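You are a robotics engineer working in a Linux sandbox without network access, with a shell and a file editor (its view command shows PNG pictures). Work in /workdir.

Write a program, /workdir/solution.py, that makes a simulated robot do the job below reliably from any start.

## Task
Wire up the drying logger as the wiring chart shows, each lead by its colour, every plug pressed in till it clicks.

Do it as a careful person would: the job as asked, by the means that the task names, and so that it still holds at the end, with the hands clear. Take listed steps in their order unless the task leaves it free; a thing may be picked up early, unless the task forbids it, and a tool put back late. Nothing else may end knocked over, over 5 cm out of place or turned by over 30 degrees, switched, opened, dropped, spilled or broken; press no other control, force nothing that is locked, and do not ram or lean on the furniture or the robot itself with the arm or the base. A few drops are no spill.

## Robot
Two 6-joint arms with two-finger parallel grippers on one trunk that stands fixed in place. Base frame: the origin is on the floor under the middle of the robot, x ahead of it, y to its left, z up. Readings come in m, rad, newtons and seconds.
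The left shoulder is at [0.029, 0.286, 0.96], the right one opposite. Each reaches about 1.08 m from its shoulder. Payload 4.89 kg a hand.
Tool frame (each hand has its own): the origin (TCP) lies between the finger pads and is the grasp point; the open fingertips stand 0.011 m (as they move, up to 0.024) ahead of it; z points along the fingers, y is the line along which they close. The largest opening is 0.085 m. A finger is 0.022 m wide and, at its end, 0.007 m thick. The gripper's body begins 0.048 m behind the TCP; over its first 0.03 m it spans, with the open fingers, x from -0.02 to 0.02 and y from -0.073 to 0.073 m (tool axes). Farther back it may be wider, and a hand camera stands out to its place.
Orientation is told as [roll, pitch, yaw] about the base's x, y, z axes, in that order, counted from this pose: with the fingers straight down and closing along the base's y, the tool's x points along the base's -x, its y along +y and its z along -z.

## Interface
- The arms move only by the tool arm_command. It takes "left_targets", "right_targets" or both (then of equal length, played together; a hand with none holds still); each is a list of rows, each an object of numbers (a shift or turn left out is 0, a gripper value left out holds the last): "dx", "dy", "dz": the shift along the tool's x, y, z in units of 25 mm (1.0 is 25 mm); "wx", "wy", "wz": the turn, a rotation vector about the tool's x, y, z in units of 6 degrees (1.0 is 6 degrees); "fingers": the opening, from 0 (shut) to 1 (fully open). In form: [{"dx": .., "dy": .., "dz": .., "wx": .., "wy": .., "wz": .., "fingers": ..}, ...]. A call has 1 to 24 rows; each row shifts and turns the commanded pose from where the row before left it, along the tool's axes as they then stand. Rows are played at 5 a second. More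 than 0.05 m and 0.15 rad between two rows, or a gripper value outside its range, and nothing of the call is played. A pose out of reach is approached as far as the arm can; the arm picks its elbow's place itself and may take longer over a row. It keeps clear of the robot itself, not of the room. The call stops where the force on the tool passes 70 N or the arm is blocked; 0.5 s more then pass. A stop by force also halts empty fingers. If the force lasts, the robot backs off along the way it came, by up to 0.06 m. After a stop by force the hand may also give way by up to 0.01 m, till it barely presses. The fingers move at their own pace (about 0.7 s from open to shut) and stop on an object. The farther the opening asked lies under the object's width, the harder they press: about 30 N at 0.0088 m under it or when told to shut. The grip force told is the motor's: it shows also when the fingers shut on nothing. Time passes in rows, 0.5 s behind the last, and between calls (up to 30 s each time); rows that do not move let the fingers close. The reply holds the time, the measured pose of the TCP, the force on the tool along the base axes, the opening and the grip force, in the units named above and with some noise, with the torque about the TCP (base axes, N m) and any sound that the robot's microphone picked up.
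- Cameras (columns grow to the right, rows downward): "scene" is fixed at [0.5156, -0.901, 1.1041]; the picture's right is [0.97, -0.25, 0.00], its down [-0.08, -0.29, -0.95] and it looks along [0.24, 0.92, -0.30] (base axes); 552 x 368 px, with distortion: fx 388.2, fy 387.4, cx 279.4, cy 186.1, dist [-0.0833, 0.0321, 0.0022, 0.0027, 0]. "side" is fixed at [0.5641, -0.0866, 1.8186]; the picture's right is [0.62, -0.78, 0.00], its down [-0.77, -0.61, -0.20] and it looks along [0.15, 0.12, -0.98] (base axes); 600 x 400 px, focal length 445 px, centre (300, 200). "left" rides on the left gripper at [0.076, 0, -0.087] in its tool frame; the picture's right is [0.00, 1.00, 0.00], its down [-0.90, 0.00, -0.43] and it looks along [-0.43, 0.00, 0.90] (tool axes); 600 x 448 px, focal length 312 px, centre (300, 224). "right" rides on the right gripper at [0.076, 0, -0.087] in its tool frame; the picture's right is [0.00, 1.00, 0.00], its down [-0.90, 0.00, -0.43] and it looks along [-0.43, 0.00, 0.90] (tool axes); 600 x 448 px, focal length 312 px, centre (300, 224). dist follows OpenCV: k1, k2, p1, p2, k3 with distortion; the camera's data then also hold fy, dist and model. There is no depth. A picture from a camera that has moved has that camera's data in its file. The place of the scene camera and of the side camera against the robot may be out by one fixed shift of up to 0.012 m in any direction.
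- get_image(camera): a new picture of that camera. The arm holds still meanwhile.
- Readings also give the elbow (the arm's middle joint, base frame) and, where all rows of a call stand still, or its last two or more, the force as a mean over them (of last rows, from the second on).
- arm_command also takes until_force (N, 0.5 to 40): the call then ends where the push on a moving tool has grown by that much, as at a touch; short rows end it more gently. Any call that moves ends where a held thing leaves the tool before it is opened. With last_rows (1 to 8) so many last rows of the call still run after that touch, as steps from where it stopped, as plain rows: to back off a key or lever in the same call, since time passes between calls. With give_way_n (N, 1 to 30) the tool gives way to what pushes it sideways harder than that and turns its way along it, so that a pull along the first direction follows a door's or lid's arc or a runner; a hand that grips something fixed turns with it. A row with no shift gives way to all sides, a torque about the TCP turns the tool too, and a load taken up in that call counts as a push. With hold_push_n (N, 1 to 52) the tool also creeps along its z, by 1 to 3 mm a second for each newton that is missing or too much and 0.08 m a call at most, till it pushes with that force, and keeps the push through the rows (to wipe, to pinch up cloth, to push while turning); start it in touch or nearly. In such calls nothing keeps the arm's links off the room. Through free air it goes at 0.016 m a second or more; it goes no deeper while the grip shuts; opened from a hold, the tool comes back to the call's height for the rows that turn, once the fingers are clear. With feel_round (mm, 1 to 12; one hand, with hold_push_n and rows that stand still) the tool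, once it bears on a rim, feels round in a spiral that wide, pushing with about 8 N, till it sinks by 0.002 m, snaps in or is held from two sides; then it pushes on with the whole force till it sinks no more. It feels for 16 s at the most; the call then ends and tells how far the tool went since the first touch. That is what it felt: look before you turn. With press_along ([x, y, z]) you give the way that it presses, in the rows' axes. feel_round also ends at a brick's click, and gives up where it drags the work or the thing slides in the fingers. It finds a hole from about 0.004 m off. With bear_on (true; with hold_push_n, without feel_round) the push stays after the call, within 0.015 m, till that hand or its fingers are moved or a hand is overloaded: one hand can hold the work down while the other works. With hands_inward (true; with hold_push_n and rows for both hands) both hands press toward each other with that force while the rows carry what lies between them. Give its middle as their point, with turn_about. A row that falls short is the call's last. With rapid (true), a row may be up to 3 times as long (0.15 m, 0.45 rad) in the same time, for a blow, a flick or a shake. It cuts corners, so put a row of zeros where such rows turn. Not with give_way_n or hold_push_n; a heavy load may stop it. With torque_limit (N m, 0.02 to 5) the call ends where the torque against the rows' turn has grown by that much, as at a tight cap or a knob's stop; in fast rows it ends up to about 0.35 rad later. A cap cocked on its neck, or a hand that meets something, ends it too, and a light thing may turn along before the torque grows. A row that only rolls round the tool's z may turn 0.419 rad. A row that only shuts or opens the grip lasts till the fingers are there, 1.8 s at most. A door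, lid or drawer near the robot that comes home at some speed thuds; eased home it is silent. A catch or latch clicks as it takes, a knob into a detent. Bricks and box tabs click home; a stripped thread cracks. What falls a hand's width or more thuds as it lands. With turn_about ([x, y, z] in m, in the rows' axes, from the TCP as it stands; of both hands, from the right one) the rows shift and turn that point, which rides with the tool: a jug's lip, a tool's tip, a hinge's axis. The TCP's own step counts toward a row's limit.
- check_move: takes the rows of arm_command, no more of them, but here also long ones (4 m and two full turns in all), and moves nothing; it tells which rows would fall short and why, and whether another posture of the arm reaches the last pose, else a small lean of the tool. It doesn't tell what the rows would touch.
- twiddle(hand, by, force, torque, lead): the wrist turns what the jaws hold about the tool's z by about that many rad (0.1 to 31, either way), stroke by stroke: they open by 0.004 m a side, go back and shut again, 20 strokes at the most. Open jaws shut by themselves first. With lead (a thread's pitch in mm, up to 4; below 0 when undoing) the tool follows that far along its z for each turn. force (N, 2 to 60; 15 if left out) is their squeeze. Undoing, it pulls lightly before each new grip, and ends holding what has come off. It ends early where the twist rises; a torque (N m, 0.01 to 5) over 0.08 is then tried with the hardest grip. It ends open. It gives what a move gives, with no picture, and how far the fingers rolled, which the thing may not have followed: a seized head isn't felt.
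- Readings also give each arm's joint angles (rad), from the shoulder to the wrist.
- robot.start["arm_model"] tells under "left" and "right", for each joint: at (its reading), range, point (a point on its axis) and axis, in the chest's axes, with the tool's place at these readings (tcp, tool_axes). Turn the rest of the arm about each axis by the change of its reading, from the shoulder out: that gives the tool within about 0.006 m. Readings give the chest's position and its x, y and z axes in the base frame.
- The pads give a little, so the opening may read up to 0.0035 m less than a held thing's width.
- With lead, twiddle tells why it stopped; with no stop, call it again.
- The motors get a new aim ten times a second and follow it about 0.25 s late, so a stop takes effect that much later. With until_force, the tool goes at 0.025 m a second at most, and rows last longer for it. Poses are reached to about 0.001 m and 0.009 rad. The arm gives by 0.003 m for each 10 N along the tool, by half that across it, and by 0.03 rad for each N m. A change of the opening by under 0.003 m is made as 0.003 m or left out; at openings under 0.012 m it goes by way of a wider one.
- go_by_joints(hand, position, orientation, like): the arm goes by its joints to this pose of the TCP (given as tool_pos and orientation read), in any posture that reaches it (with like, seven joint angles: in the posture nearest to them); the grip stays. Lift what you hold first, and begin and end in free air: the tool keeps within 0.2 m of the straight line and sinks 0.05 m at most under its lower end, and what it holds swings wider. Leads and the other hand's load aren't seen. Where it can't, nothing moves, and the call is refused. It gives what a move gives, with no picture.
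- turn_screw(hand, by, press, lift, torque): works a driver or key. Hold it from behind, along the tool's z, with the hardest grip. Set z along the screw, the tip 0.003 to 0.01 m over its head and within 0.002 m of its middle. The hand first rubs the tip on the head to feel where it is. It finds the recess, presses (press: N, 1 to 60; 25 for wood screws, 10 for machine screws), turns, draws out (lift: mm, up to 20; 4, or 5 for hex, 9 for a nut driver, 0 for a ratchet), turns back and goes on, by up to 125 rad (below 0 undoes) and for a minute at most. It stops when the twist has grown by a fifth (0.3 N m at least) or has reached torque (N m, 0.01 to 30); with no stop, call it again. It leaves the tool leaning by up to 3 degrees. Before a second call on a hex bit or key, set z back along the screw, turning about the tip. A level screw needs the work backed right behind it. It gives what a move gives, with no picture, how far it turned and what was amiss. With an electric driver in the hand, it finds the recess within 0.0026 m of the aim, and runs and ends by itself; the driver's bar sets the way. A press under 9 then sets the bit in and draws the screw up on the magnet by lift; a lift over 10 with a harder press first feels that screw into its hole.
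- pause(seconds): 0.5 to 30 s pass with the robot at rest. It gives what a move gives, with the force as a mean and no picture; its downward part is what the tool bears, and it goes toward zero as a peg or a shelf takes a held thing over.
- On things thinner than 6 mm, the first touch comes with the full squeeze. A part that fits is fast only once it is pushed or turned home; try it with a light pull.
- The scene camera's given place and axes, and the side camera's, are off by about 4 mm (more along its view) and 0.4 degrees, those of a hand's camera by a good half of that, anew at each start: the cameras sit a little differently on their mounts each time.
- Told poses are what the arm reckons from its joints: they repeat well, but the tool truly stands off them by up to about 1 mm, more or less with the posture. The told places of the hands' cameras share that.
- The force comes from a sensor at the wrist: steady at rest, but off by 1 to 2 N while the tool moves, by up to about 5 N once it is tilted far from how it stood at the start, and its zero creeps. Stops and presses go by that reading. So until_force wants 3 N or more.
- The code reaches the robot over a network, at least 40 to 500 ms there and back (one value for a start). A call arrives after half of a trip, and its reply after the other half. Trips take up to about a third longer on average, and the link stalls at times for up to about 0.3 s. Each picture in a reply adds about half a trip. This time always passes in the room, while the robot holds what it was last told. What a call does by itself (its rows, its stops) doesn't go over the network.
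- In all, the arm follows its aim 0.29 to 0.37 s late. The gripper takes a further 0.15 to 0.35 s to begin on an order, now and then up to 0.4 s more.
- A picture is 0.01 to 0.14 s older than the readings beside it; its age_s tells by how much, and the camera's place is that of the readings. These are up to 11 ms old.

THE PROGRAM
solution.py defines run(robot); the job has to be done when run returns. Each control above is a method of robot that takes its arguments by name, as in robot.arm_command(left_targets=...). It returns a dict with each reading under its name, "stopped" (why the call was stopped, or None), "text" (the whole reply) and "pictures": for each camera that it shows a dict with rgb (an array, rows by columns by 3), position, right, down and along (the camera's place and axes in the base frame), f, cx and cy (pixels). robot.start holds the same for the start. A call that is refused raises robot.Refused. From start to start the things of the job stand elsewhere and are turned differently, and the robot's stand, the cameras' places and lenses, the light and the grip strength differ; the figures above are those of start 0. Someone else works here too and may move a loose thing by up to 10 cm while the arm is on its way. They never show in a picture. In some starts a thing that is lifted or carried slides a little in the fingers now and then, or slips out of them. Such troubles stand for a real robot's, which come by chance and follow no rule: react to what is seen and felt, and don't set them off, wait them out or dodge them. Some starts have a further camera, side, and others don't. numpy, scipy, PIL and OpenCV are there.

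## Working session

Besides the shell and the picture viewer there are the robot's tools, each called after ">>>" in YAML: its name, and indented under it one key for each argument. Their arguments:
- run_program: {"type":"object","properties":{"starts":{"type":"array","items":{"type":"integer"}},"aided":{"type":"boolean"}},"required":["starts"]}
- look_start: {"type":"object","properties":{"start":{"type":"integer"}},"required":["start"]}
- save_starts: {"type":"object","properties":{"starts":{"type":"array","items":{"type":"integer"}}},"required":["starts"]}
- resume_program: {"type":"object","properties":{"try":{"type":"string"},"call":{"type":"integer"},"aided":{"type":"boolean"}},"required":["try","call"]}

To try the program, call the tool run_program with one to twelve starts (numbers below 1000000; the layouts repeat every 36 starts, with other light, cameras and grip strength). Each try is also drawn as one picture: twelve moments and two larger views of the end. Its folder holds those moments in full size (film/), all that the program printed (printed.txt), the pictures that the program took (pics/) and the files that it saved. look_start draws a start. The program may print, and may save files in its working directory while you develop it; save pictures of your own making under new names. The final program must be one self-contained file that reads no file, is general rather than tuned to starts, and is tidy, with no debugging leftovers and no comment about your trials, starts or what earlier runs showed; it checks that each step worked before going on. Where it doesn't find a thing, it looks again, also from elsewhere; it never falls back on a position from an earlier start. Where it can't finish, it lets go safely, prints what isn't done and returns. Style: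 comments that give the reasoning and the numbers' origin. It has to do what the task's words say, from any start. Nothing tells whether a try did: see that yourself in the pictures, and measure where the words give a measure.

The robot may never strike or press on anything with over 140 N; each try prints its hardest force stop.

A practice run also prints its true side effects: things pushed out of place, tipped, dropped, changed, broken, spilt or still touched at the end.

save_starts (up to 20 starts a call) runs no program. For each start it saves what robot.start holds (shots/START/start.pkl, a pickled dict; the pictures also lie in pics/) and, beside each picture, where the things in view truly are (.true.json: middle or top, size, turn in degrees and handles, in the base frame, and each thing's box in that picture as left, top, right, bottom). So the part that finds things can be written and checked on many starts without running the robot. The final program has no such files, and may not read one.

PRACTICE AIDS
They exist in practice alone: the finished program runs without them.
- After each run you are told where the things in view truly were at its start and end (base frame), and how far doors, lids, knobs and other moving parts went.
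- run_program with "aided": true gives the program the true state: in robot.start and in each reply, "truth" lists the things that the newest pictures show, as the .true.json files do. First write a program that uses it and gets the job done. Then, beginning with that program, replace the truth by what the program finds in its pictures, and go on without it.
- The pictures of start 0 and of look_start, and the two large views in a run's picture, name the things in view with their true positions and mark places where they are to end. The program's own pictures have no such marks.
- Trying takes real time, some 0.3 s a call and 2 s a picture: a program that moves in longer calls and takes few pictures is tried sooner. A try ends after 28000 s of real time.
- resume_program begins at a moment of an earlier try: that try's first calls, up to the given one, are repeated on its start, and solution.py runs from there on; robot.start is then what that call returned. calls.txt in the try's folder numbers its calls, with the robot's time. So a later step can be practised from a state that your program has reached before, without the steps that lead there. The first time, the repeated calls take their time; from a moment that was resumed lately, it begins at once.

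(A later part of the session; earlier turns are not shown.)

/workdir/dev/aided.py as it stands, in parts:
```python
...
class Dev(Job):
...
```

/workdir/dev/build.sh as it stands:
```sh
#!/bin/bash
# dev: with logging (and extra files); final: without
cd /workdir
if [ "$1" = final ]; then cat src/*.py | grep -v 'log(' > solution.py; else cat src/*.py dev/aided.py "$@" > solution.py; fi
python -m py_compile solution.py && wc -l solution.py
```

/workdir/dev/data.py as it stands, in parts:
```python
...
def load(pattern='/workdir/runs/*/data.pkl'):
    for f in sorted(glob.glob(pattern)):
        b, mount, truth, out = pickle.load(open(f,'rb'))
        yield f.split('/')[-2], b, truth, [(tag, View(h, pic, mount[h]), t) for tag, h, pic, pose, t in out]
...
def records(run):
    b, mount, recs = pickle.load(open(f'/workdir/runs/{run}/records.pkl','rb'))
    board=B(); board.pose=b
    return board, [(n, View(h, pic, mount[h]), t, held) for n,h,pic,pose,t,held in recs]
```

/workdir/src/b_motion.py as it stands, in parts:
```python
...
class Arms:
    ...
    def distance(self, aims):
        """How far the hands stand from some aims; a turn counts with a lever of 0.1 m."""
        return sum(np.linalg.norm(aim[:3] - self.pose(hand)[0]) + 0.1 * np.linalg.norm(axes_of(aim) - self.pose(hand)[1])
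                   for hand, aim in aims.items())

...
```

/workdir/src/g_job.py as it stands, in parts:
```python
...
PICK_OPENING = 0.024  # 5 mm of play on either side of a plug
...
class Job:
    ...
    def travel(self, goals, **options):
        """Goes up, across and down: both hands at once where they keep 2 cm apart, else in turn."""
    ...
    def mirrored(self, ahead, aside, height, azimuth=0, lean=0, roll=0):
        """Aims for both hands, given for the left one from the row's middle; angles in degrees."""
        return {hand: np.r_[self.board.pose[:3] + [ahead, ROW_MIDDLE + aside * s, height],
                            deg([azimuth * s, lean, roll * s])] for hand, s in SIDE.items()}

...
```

```bash
cd /workdir && python - <<'EOF'
import glob,json,pickle,numpy as np,cv2
np.set_printoptions(precision=3,suppress=True,linewidth=200)
for d in ('runs/022_start123','runs/022_start121'):
    pose,mount,rec=pickle.load(open(d+'/records.pkl','rb'))
    for r in rec[:16]:
        print(r[0],r[1],r[3][0],r[3][1][:,2],r[3][1][:,0],r[2]['position'],r[2]['along'])
pose,mount,rec=pickle.load(open('runs/022_start123/records.pkl','rb'))
cv2.imwrite('v/o.png',np.hstack([r[2]['rgb'][...,::-1] for r in rec if r[0] in (22,23)]))
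EOF
head -30 runs/022_start123/calls.txt | cut -c1-200
```

```text
2 left [0.729 0.22  1.05 ] [ 0.     0.002 -1.   ] [-1.  0.  0.] [0.654 0.22  1.138] [ 0.43   0.001 -0.903]
3 right [ 0.729 -0.22   1.051] [ 0.     0.002 -1.   ] [-1.  0.  0.] [ 0.653 -0.219  1.138] [ 0.43   0.002 -0.903]
5 left [0.831 0.28  0.929] [ 0.  0. -1.] [-1.  0.  0.] [0.756 0.28  1.016] [ 0.43   0.    -0.903]
6 right [ 0.831 -0.28   0.93 ] [ 0.     0.002 -1.   ] [-1.  0.  0.] [ 0.754 -0.279  1.017] [ 0.431  0.002 -0.903]
8 left [0.8   0.033 0.931] [ 0.396 -0.145 -0.907] [-0.854  0.306 -0.421] [0.702 0.069 0.978] [ 0.725 -0.262 -0.638]
9 right [ 0.8   -0.228  0.929] [ 0.399  0.136 -0.907] [-0.852 -0.31  -0.421] [ 0.7   -0.262  0.976] [ 0.727  0.257 -0.637]
11 left [0.8  0.06 0.87] [ 0.708 -0.002 -0.706] [-0.706  0.002 -0.708] [0.686 0.061 0.877] [ 0.943 -0.004 -0.333]
12 right [ 0.8   -0.259  0.87 ] [ 0.706  0.003 -0.708] [-0.708 -0.001 -0.706] [ 0.684 -0.258  0.878] [ 0.942  0.004 -0.336]
15 left [0.8   0.042 0.851] [ 0.708 -0.001 -0.707] [ 0.707 -0.003  0.708] [0.792 0.041 0.965] [ 0.333 -0.    -0.943]
16 right [ 0.8   -0.236  0.85 ] [ 0.71  -0.004 -0.704] [ 0.704 -0.019  0.71 ] [ 0.792 -0.239  0.965] [ 0.337  0.005 -0.942]
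19 left [0.797 0.043 0.925] [ 0.777  0.211 -0.593] [0.187 0.823 0.537] [0.745 0.087 1.018] [ 0.621 -0.163 -0.767]
20 right [ 0.799 -0.238  0.897] [ 0.775 -0.218 -0.593] [ 0.172 -0.83   0.53 ] [ 0.744 -0.283  0.989] [ 0.625  0.161 -0.764]
22 left [0.774 0.229 1.03 ] [-0.002 -0.    -1.   ] [-1.    -0.004  0.002] [0.699 0.229 1.117] [ 0.43   0.004 -0.903]
23 right [ 0.775 -0.432  1.028] [-0.005  0.002 -1.   ] [-1.     0.     0.005] [ 0.698 -0.43   1.116] [ 0.427  0.001 -0.904]
25 left [0.812 0.232 0.843] [ 0.002 -0.001 -1.   ] [-0.845  0.535 -0.002] [0.749 0.273 0.93 ] [ 0.366 -0.23  -0.902]
38 left [0.719 0.12  1.029] [-0.001 -0.007 -1.   ] [-1.    -0.003  0.001] [0.644 0.121 1.116] [ 0.429 -0.005 -0.903]
2 left [0.731 0.22  1.05 ] [ 0.  0. -1.] [-1.  0.  0.] [0.655 0.22  1.136] [ 0.432  0.001 -0.902]
3 right [ 0.73  -0.22   1.051] [ 0.002  0.    -1.   ] [-1.     0.    -0.002] [ 0.654 -0.219  1.137] [ 0.432  0.    -0.902]
5 left [0.829 0.28  0.93 ] [ 0.  0. -1.] [-1.  0.  0.] [0.754 0.281 1.016] [ 0.431  0.    -0.902]
6 right [ 0.829 -0.28   0.93 ] [ 0.  0. -1.] [-1.  0.  0.] [ 0.753 -0.279  1.016] [ 0.431  0.    -0.902]
8 left [0.799 0.131 0.93 ] [ 0.395 -0.141 -0.908] [-0.852  0.312 -0.42 ] [0.701 0.167 0.977] [ 0.723 -0.262 -0.639]
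9 right [ 0.8  -0.13  0.93] [ 0.395  0.141 -0.908] [-0.852 -0.312 -0.42 ] [ 0.7   -0.165  0.977] [ 0.723  0.262 -0.64 ]
11 left [0.8   0.161 0.87 ] [ 0.71   0.001 -0.705] [-0.705 -0.003 -0.71 ] [0.685 0.161 0.877] [ 0.944  0.    -0.33 ]
12 right [ 0.8   -0.159  0.87 ] [ 0.708  0.007 -0.706] [-0.706  0.005 -0.708] [ 0.684 -0.158  0.877] [ 0.943  0.004 -0.334]
15 left [0.8  0.14 0.85] [ 0.708  0.001 -0.706] [ 0.706 -0.001  0.708] [0.792 0.14  0.964] [ 0.335  0.001 -0.942]
16 right [ 0.799 -0.139  0.85 ] [ 0.71  -0.008 -0.705] [0.705 0.004 0.71 ] [ 0.791 -0.14   0.965] [ 0.337 -0.008 -0.942]
19 left [0.721 0.219 1.03 ] [ 0.    -0.002 -1.   ] [-1.  0.  0.] [0.645 0.22  1.117] [ 0.429 -0.001 -0.903]
20 right [ 0.721 -0.223  1.03 ] [-0.002  0.003 -1.   ] [-1.    -0.     0.002] [ 0.645 -0.222  1.117] [ 0.429  0.004 -0.903]
23 left [ 0.702 -0.267  0.826] [ 0.702 -0.074 -0.708] [ 0.704 -0.073  0.706] [ 0.694 -0.267  0.941] [ 0.33  -0.036 -0.943]
32 right [ 0.699 -0.314  0.825] [ 0.694 -0.148 -0.705] [ 0.689 -0.145  0.71 ] [ 0.691 -0.314  0.94 ] [ 0.329 -0.072 -0.942]
42 left [ 0.867 -0.034  0.914] [ 0.702 -0.119 -0.702] [-0.692  0.12  -0.712] [ 0.754 -0.014  0.922] [ 0.931 -0.159 -0.328]
43 right [ 0.867 -0.258  0.91 ] [ 0.694  0.122 -0.709] [-0.699 -0.119 -0.705] [ 0.752 -0.276  0.918] [ 0.927  0.163 -0.337]
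1 3.0 s arm_command
2 3.4 s get_image
3 4.0 s get_image
4 7.2 s arm_command
5 7.7 s get_image
6 8.3 s get_image
7 12.1 s arm_command
8 12.6 s get_image
9 13.2 s get_image
10 16.6 s arm_command
11 17.0 s get_image
12 17.7 s get_image
13 23.8 s arm_command
14 26.6 s arm_command
15 27.0 s get_image
16 27.6 s get_image
17 30.4 s arm_command
18 33.4 s arm_command
19 33.9 s get_image
20 34.6 s get_image
21 39.9 s arm_command
22 40.3 s get_image
23 41.0 s get_image
24 49.6 s arm_command
25 50.1 s get_image
26 52.2 s arm_command
27 55.3 s arm_command
28 57.0 s arm_command
29 62.6 s arm_command
30 63.9 s arm_command
```

View /workdir/v/o.png

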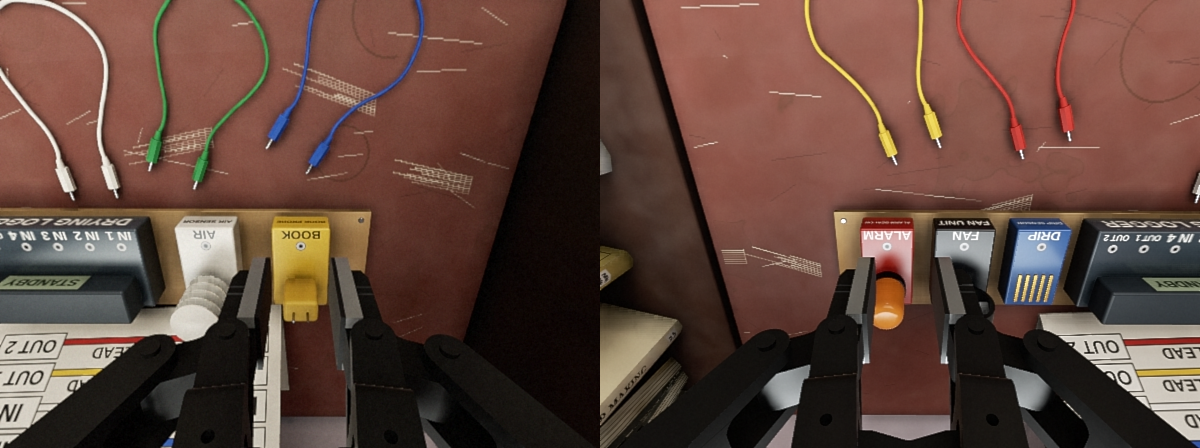

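```bash
cd /workdir && python dev/v8.py 022_start124:2,3,4,5
```

```text
022_start124 2 [128, 129]
022_start124 3 [175, 176]
022_start124 4 [191, 192]
022_start124 5 [206, 207]
```

View /workdir/v/o.png

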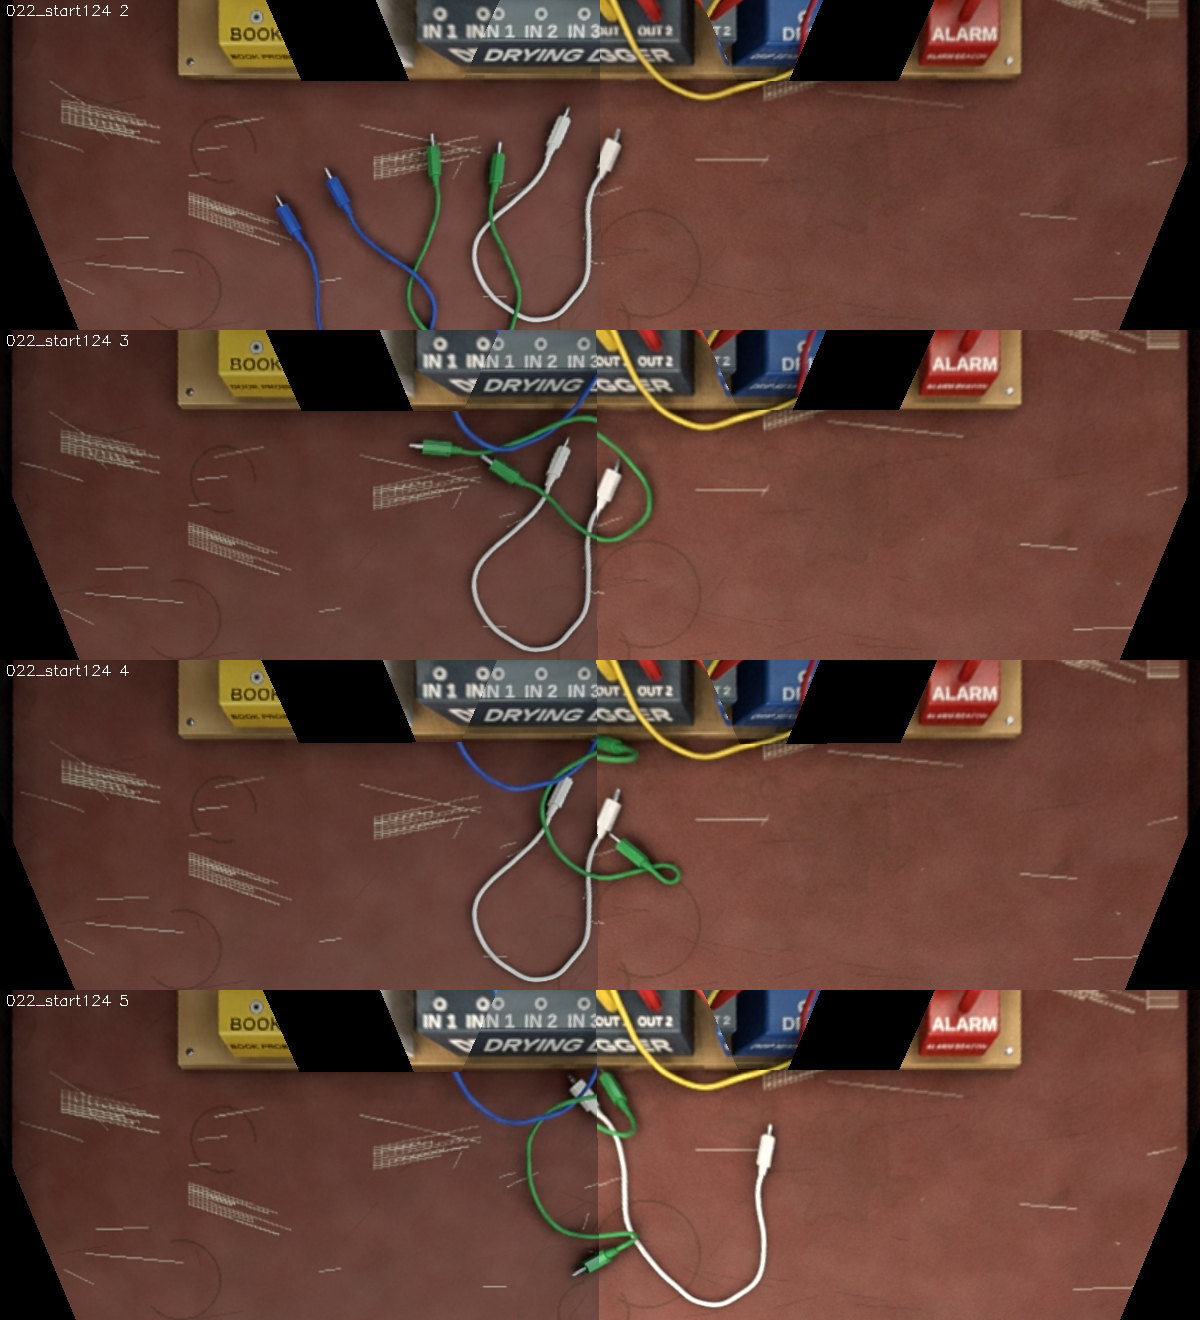

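```bash
cd /workdir && python - <<'EOF'
import cv2,numpy as np,glob
d='runs/022_start124/pics/'
print(sorted(glob.glob(d+'000*png')))
ims=[cv2.imread(f) for f in (d+'000_left.png',d+'000_right.png')]
pose=None
import pickle
pose,mount,rec=pickle.load(open('runs/022_start124/records.pkl','rb'))
ims2=[np.ascontiguousarray(r[2]['rgb'][...,::-1]) for r in rec if r[0] in (128,129)]
cv2.imwrite('v/o2.png',np.vstack([np.hstack(ims),np.hstack(ims2)]))
EOF
python dev/v8.py 022_start125:3,4,5,6,7
```

```text
['runs/022_start124/pics/000_left.png', 'runs/022_start124/pics/000_right.png', 'runs/022_start124/pics/000_scene.png', 'runs/022_start124/pics/000_side.png']
022_start125 3 [130, 131]
022_start125 4 [142, 143]
022_start125 5 [154, 155]
022_start125 6 [204, 205]
022_start125 7 [256, 257]
```

View /workdir/v/o2.png

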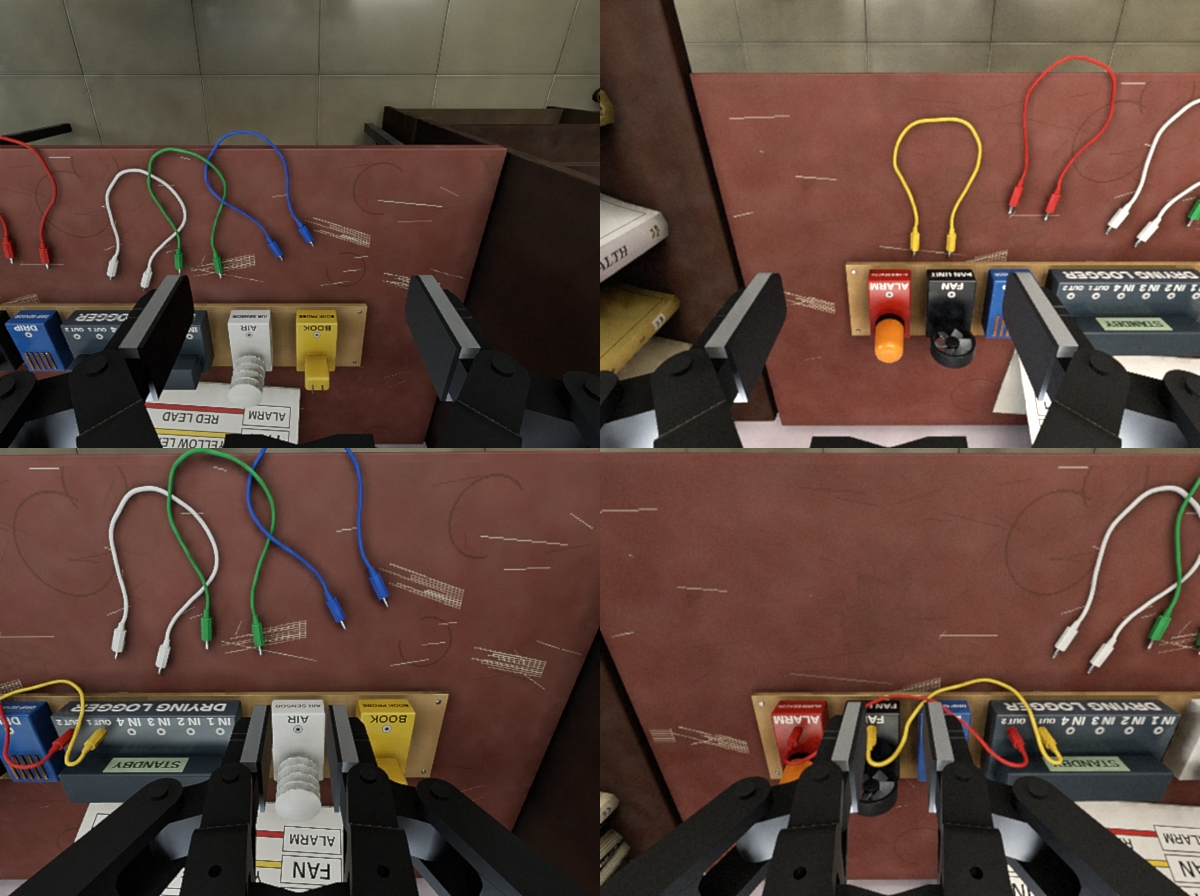

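View /workdir/v/o.png

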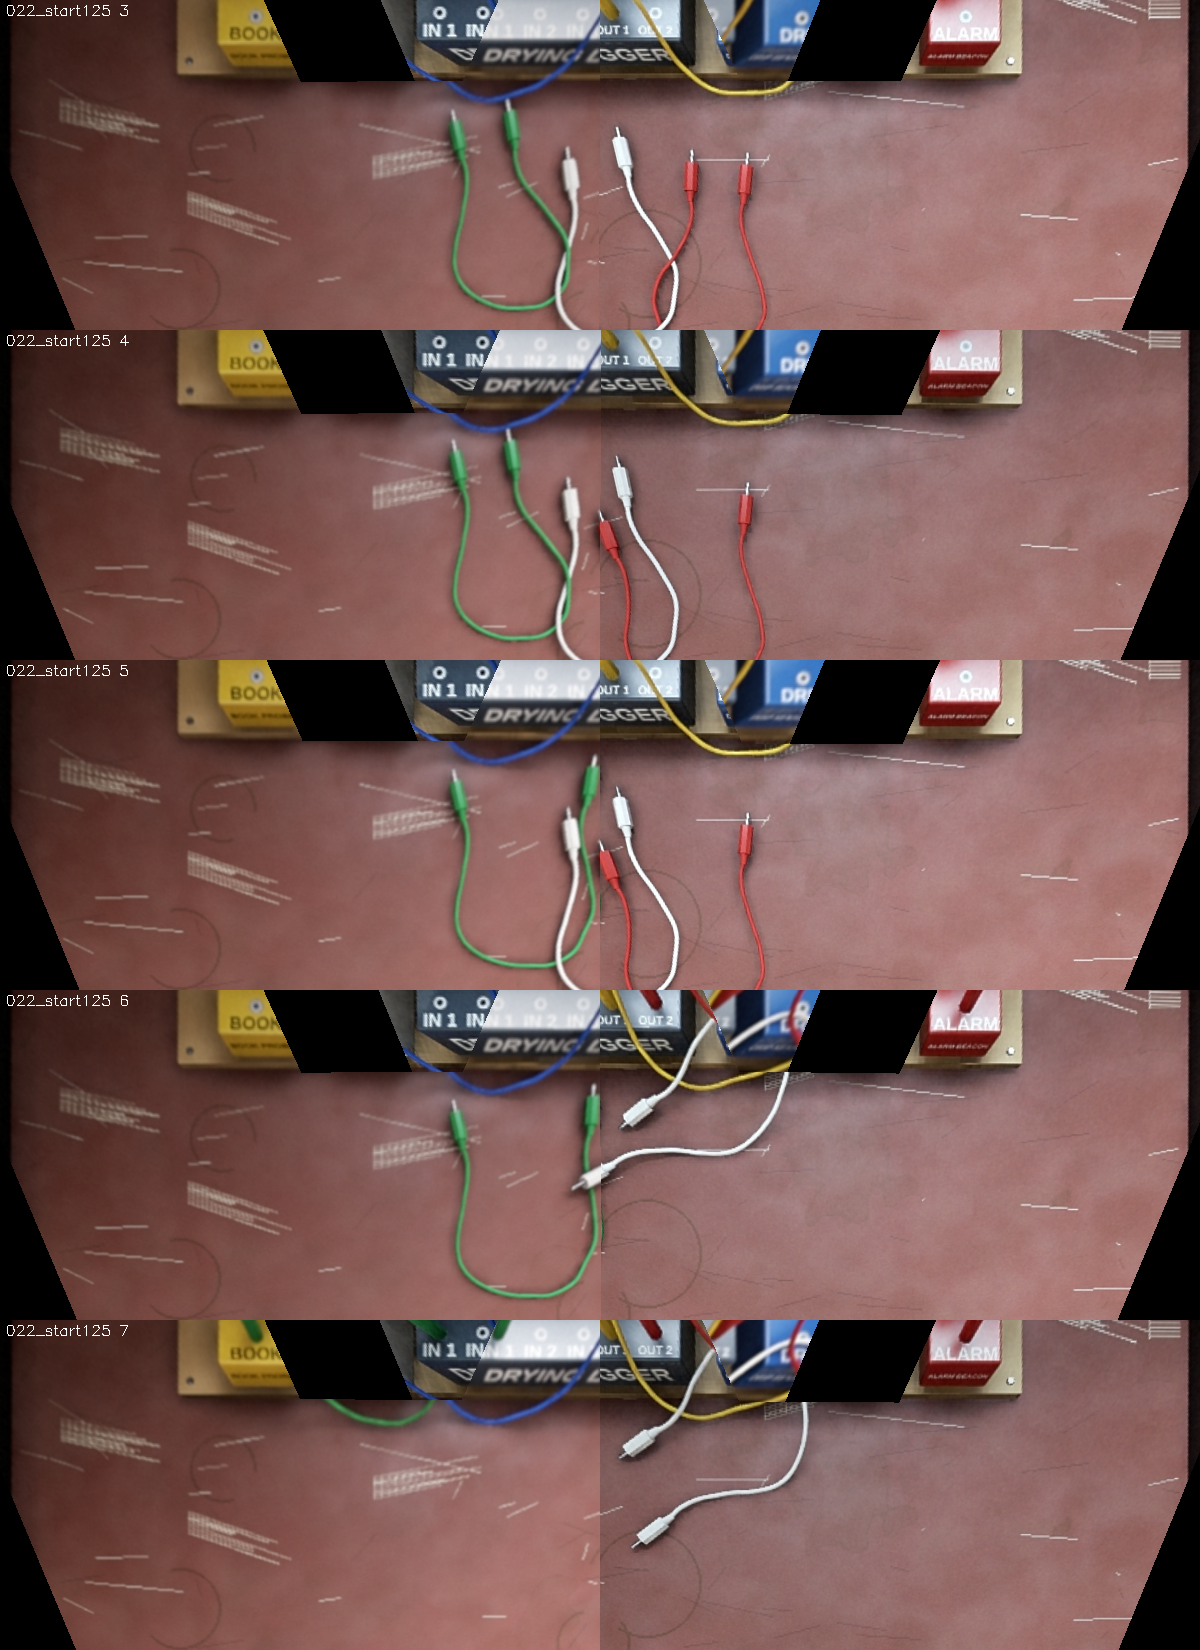

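```bash
cd /workdir && cp -r src dev/src_v3 && cat > dev/x_stuck.py <<'EOF'
def run(robot):
    j = Dev(robot)
    j.board.pose = np.array([0.8844, -0.0797, 0.7391, -0.0004])
    j.arms.aim = j.mirrored(-0.085, 0.14, 0.11, 0, 45, 180)
    print(robot.start['left_joint angles'], robot.start['right_joint angles'])
    real = j.robot.r.arm_command
    class R:
        Refused = robot.Refused
        def arm_command(self, **k):
            print('CHECK', robot.check_move(left_targets=k['left_targets'], right_targets=k['right_targets'])['text'][:1500])
            r = robot.arm_command(**k); print(len(k['left_targets']), 'rows', r['stopped'], r['text'][:1800]); return r
    j.arms.robot = R()
    goals = j.mirrored(-0.165, 0.22, 0.29)
    j.travel(goals, fingers=PICK_OPENING)
    print(j.arms.distance(goals))
EOF
dev/build.sh dev/x_stuck.py
```

```text
1283 solution.py
```

>>> resume_program:
  try: "022_start123"
  call: 16

```text
start 123: the program ran to its end; ended at 33 s after 4 calls; force stops 0; side effects: none; picture: runs/023_start123/film.png
truly, at the start (base frame, m): green lead middle [0.687, 0.129, 0.743]; green plug middle [0.803, 0.108, 0.746], turned -114.0 degrees; green plug middle [0.78, 0.057, 0.746], turned -114.0 degrees; blue lead middle [0.672, 0.288, 0.743]; blue plug middle [0.784, 0.25, 0.746], turned -123.0 degrees; blue plug middle [0.754, 0.203, 0.746], turned -123.0 degrees; white lead middle [0.7, -0.037, 0.743]; white plug middle [0.812, -0.002, 0.746], turned -87.0 degrees; white plug middle [0.816, -0.058, 0.746], turned -87.0 degrees; yellow lead middle [0.653, -0.465, 0.743]; yellow plug middle [0.749, -0.396, 0.746], turned -68.0 degrees; yellow plug middle [0.77, -0.448, 0.746], turned -68.0 degrees; red lead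 middle [0.645, -0.315, 0.743]; red plug middle [0.74, -0.245, 0.746], turned -67.0 degrees; red plug middle [0.762, -0.296, 0.746], turned -67.0 degrees
truly, at the end (base frame, m): green lead middle [0.687, 0.129, 0.743]; green plug middle [0.803, 0.108, 0.746], turned -114.0 degrees; green plug middle [0.78, 0.057, 0.746], turned -114.0 degrees; blue lead middle [0.672, 0.288, 0.743]; blue plug middle [0.784, 0.25, 0.746], turned -123.0 degrees; blue plug middle [0.754, 0.203, 0.746], turned -123.0 degrees; white lead middle [0.7, -0.037, 0.743]; white plug middle [0.812, -0.002, 0.746], turned -87.0 degrees; white plug middle [0.816, -0.058, 0.746], turned -87.0 degrees; yellow lead middle [0.653, -0.465, 0.743]; yellow plug middle [0.749, -0.396, 0.746], turned -68.0 degrees; yellow plug middle [0.77, -0.448, 0.746], turned -68.0 degrees; red lead middle [0.645, -0.315, 0.743]; red plug middle [0.74, -0.245, 0.746], turned -67.0 degrees; red plug middle [0.762, -0.296, 0.746], turned -67.0 degrees; wiring chart middle [1.113, -0.004, 0.873], turned -87.0 degrees
[0.389, 0.866, 0.0, 1.506, 3.119, 1.841, -2.861] [0.087, 0.747, 0.0, 1.791, 3.323, 1.635, -3.06]
CHECK right hand would fall short: row 1 (row 1: joint 6 at its end (1 is at the shoulder); short by 0.03 m and 0.035 rad; another posture of the arm reaches the last pose)
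24 rows None clock: 29.5
left_tool_pos: [0.7992, 0.0386, 0.8789]
left_orientation: [-0.001, 0.784, 3.138]
left_ft_force: [-0.1, 1.5, -1.7]
left_wrist_torque: [-0.12, -0.18, -0.12]
left_gripper_width: 0.0239
left_grip_force: 0.1
left_joint angles: [0.393, 0.82, 0.0, 1.501, 3.067, 1.845, -2.857]
left_elbow: [0.3439, 0.2937, 1.2501]
right_tool_pos: [0.8004, -0.2364, 0.8501]
right_orientation: [-0.016, 0.789, 3.113]
right_ft_force: [1.1, -0.9, 0.6]
right_wrist_torque: [0.1, 0.17, 0.06]
right_gripper_width: 0.0247
right_grip_force: 0.0
right_joint angles: [0.087, 0.747, 0.0, 1.789, 3.321, 1.637, -3.06]
right_elbow: [0.3471, -0.3879, 1.2719]
right hand out of reach, approached as far as the arm can: row 1 (row 1: joint 6 at its end (1 is at the shoulder); short by 0.03 m and 0.035 rad)
left joints allow a turn about the tool's z of: [0.175, -5.76]
right joints allow a turn about the tool's z of: [6.109, 0.0]
chest position: [0.0001, -0.0, 0.96]
chest axes: [[1.0, 0.0, 0.0001], [0.0, 1.0, 0.0], [-0.0001, 0.0, 1.0]]
CHECK every row is in reach
10 rows None clock: 33.0
left_tool_pos: [0.7968, 0.0404, 0.926]
left_orientation: [0.799, 0.567, -1.787]
left_ft_force: [0.2, 1.2, -2.2]
left_wrist_torque: [0.01, -0.23, -0.12]
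left_gripper_width: 0.0239
left_grip_force: 0.0
left_joint angles: [0.473, 0.827, 0.0, 1.438, 3.06, 2.147, -1.806]
left_elbow: [0.3351, 0.271, 1.2481]
right_tool_pos: [0.7988, -0.2387, 0.8967]
right_orientation: [-0.8, 0.558, 1.772]
right_ft_force: [0.3, -0.7, 1.1]
right_wrist_torque: [0.1, 0.16, 0.03]
right_gripper_width: 0.0247
right_grip_force: 0.0
right_joint angles: [0.176, 0.733, 0.0, 1.765, 3.384, 1.929, -2.009]
right_elbow: [0.3389, -0.3628, 1.2759]
left joints allow a turn about the tool's z of: [1.222, -4.712]
right joints allow a turn about the tool's z of: [5.061, -1.047]
chest position: [0.0001, -0.0, 0.96]
chest axes: [[1.0, 0.0, 0.0], [0.0, 1.0, 0.0], [0.0, 0.0, 1.0]]
0.8242300753071405
```

```bash
cd /workdir && ls runs/022_start125/film runs/022_start124/film; python - <<'EOF'
import cv2,numpy as np,glob,pickle
a=cv2.imread('runs/022_start125/s363_trouble.png'); print(a.shape)
pose,mount,rec=pickle.load(open('runs/022_start125/records.pkl','rb'))
print([(r[0],r[1]) for r in rec[-8:]])
ims=[np.ascontiguousarray(r[2]['rgb'][...,::-1]) for r in rec[-4:]]
a=cv2.resize(a,(600,448)); f=cv2.resize(cv2.imread(sorted(glob.glob('runs/022_start125/film/*'))[-1]),(600,448))
cv2.imwrite('v/o.png',np.vstack([np.hstack([a,f]),np.hstack(ims[:2]),np.hstack(ims[2:])]))
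EOF
```

```text
runs/022_start124/film:
00_0s.png
01_63s.png
02_134s.png
03_218s.png
04_343s.png
05_527s.png
06_808s.png
07_1007s.png
08_1265s.png
09_1558s.png
10_2020s.png
11_2414s.png

runs/022_start125/film:
00_0s.png
01_29s.png
02_70s.png
03_99s.png
04_127s.png
05_189s.png
06_243s.png
07_346s.png
08_430s.png
09_533s.png
10_737s.png
11_807s.png
(400, 600, 3)
[(320, 'left'), (323, 'left'), (326, 'left'), (329, 'left'), (339, 'right'), (340, 'left'), (365, 'left'), (366, 'right')]
```

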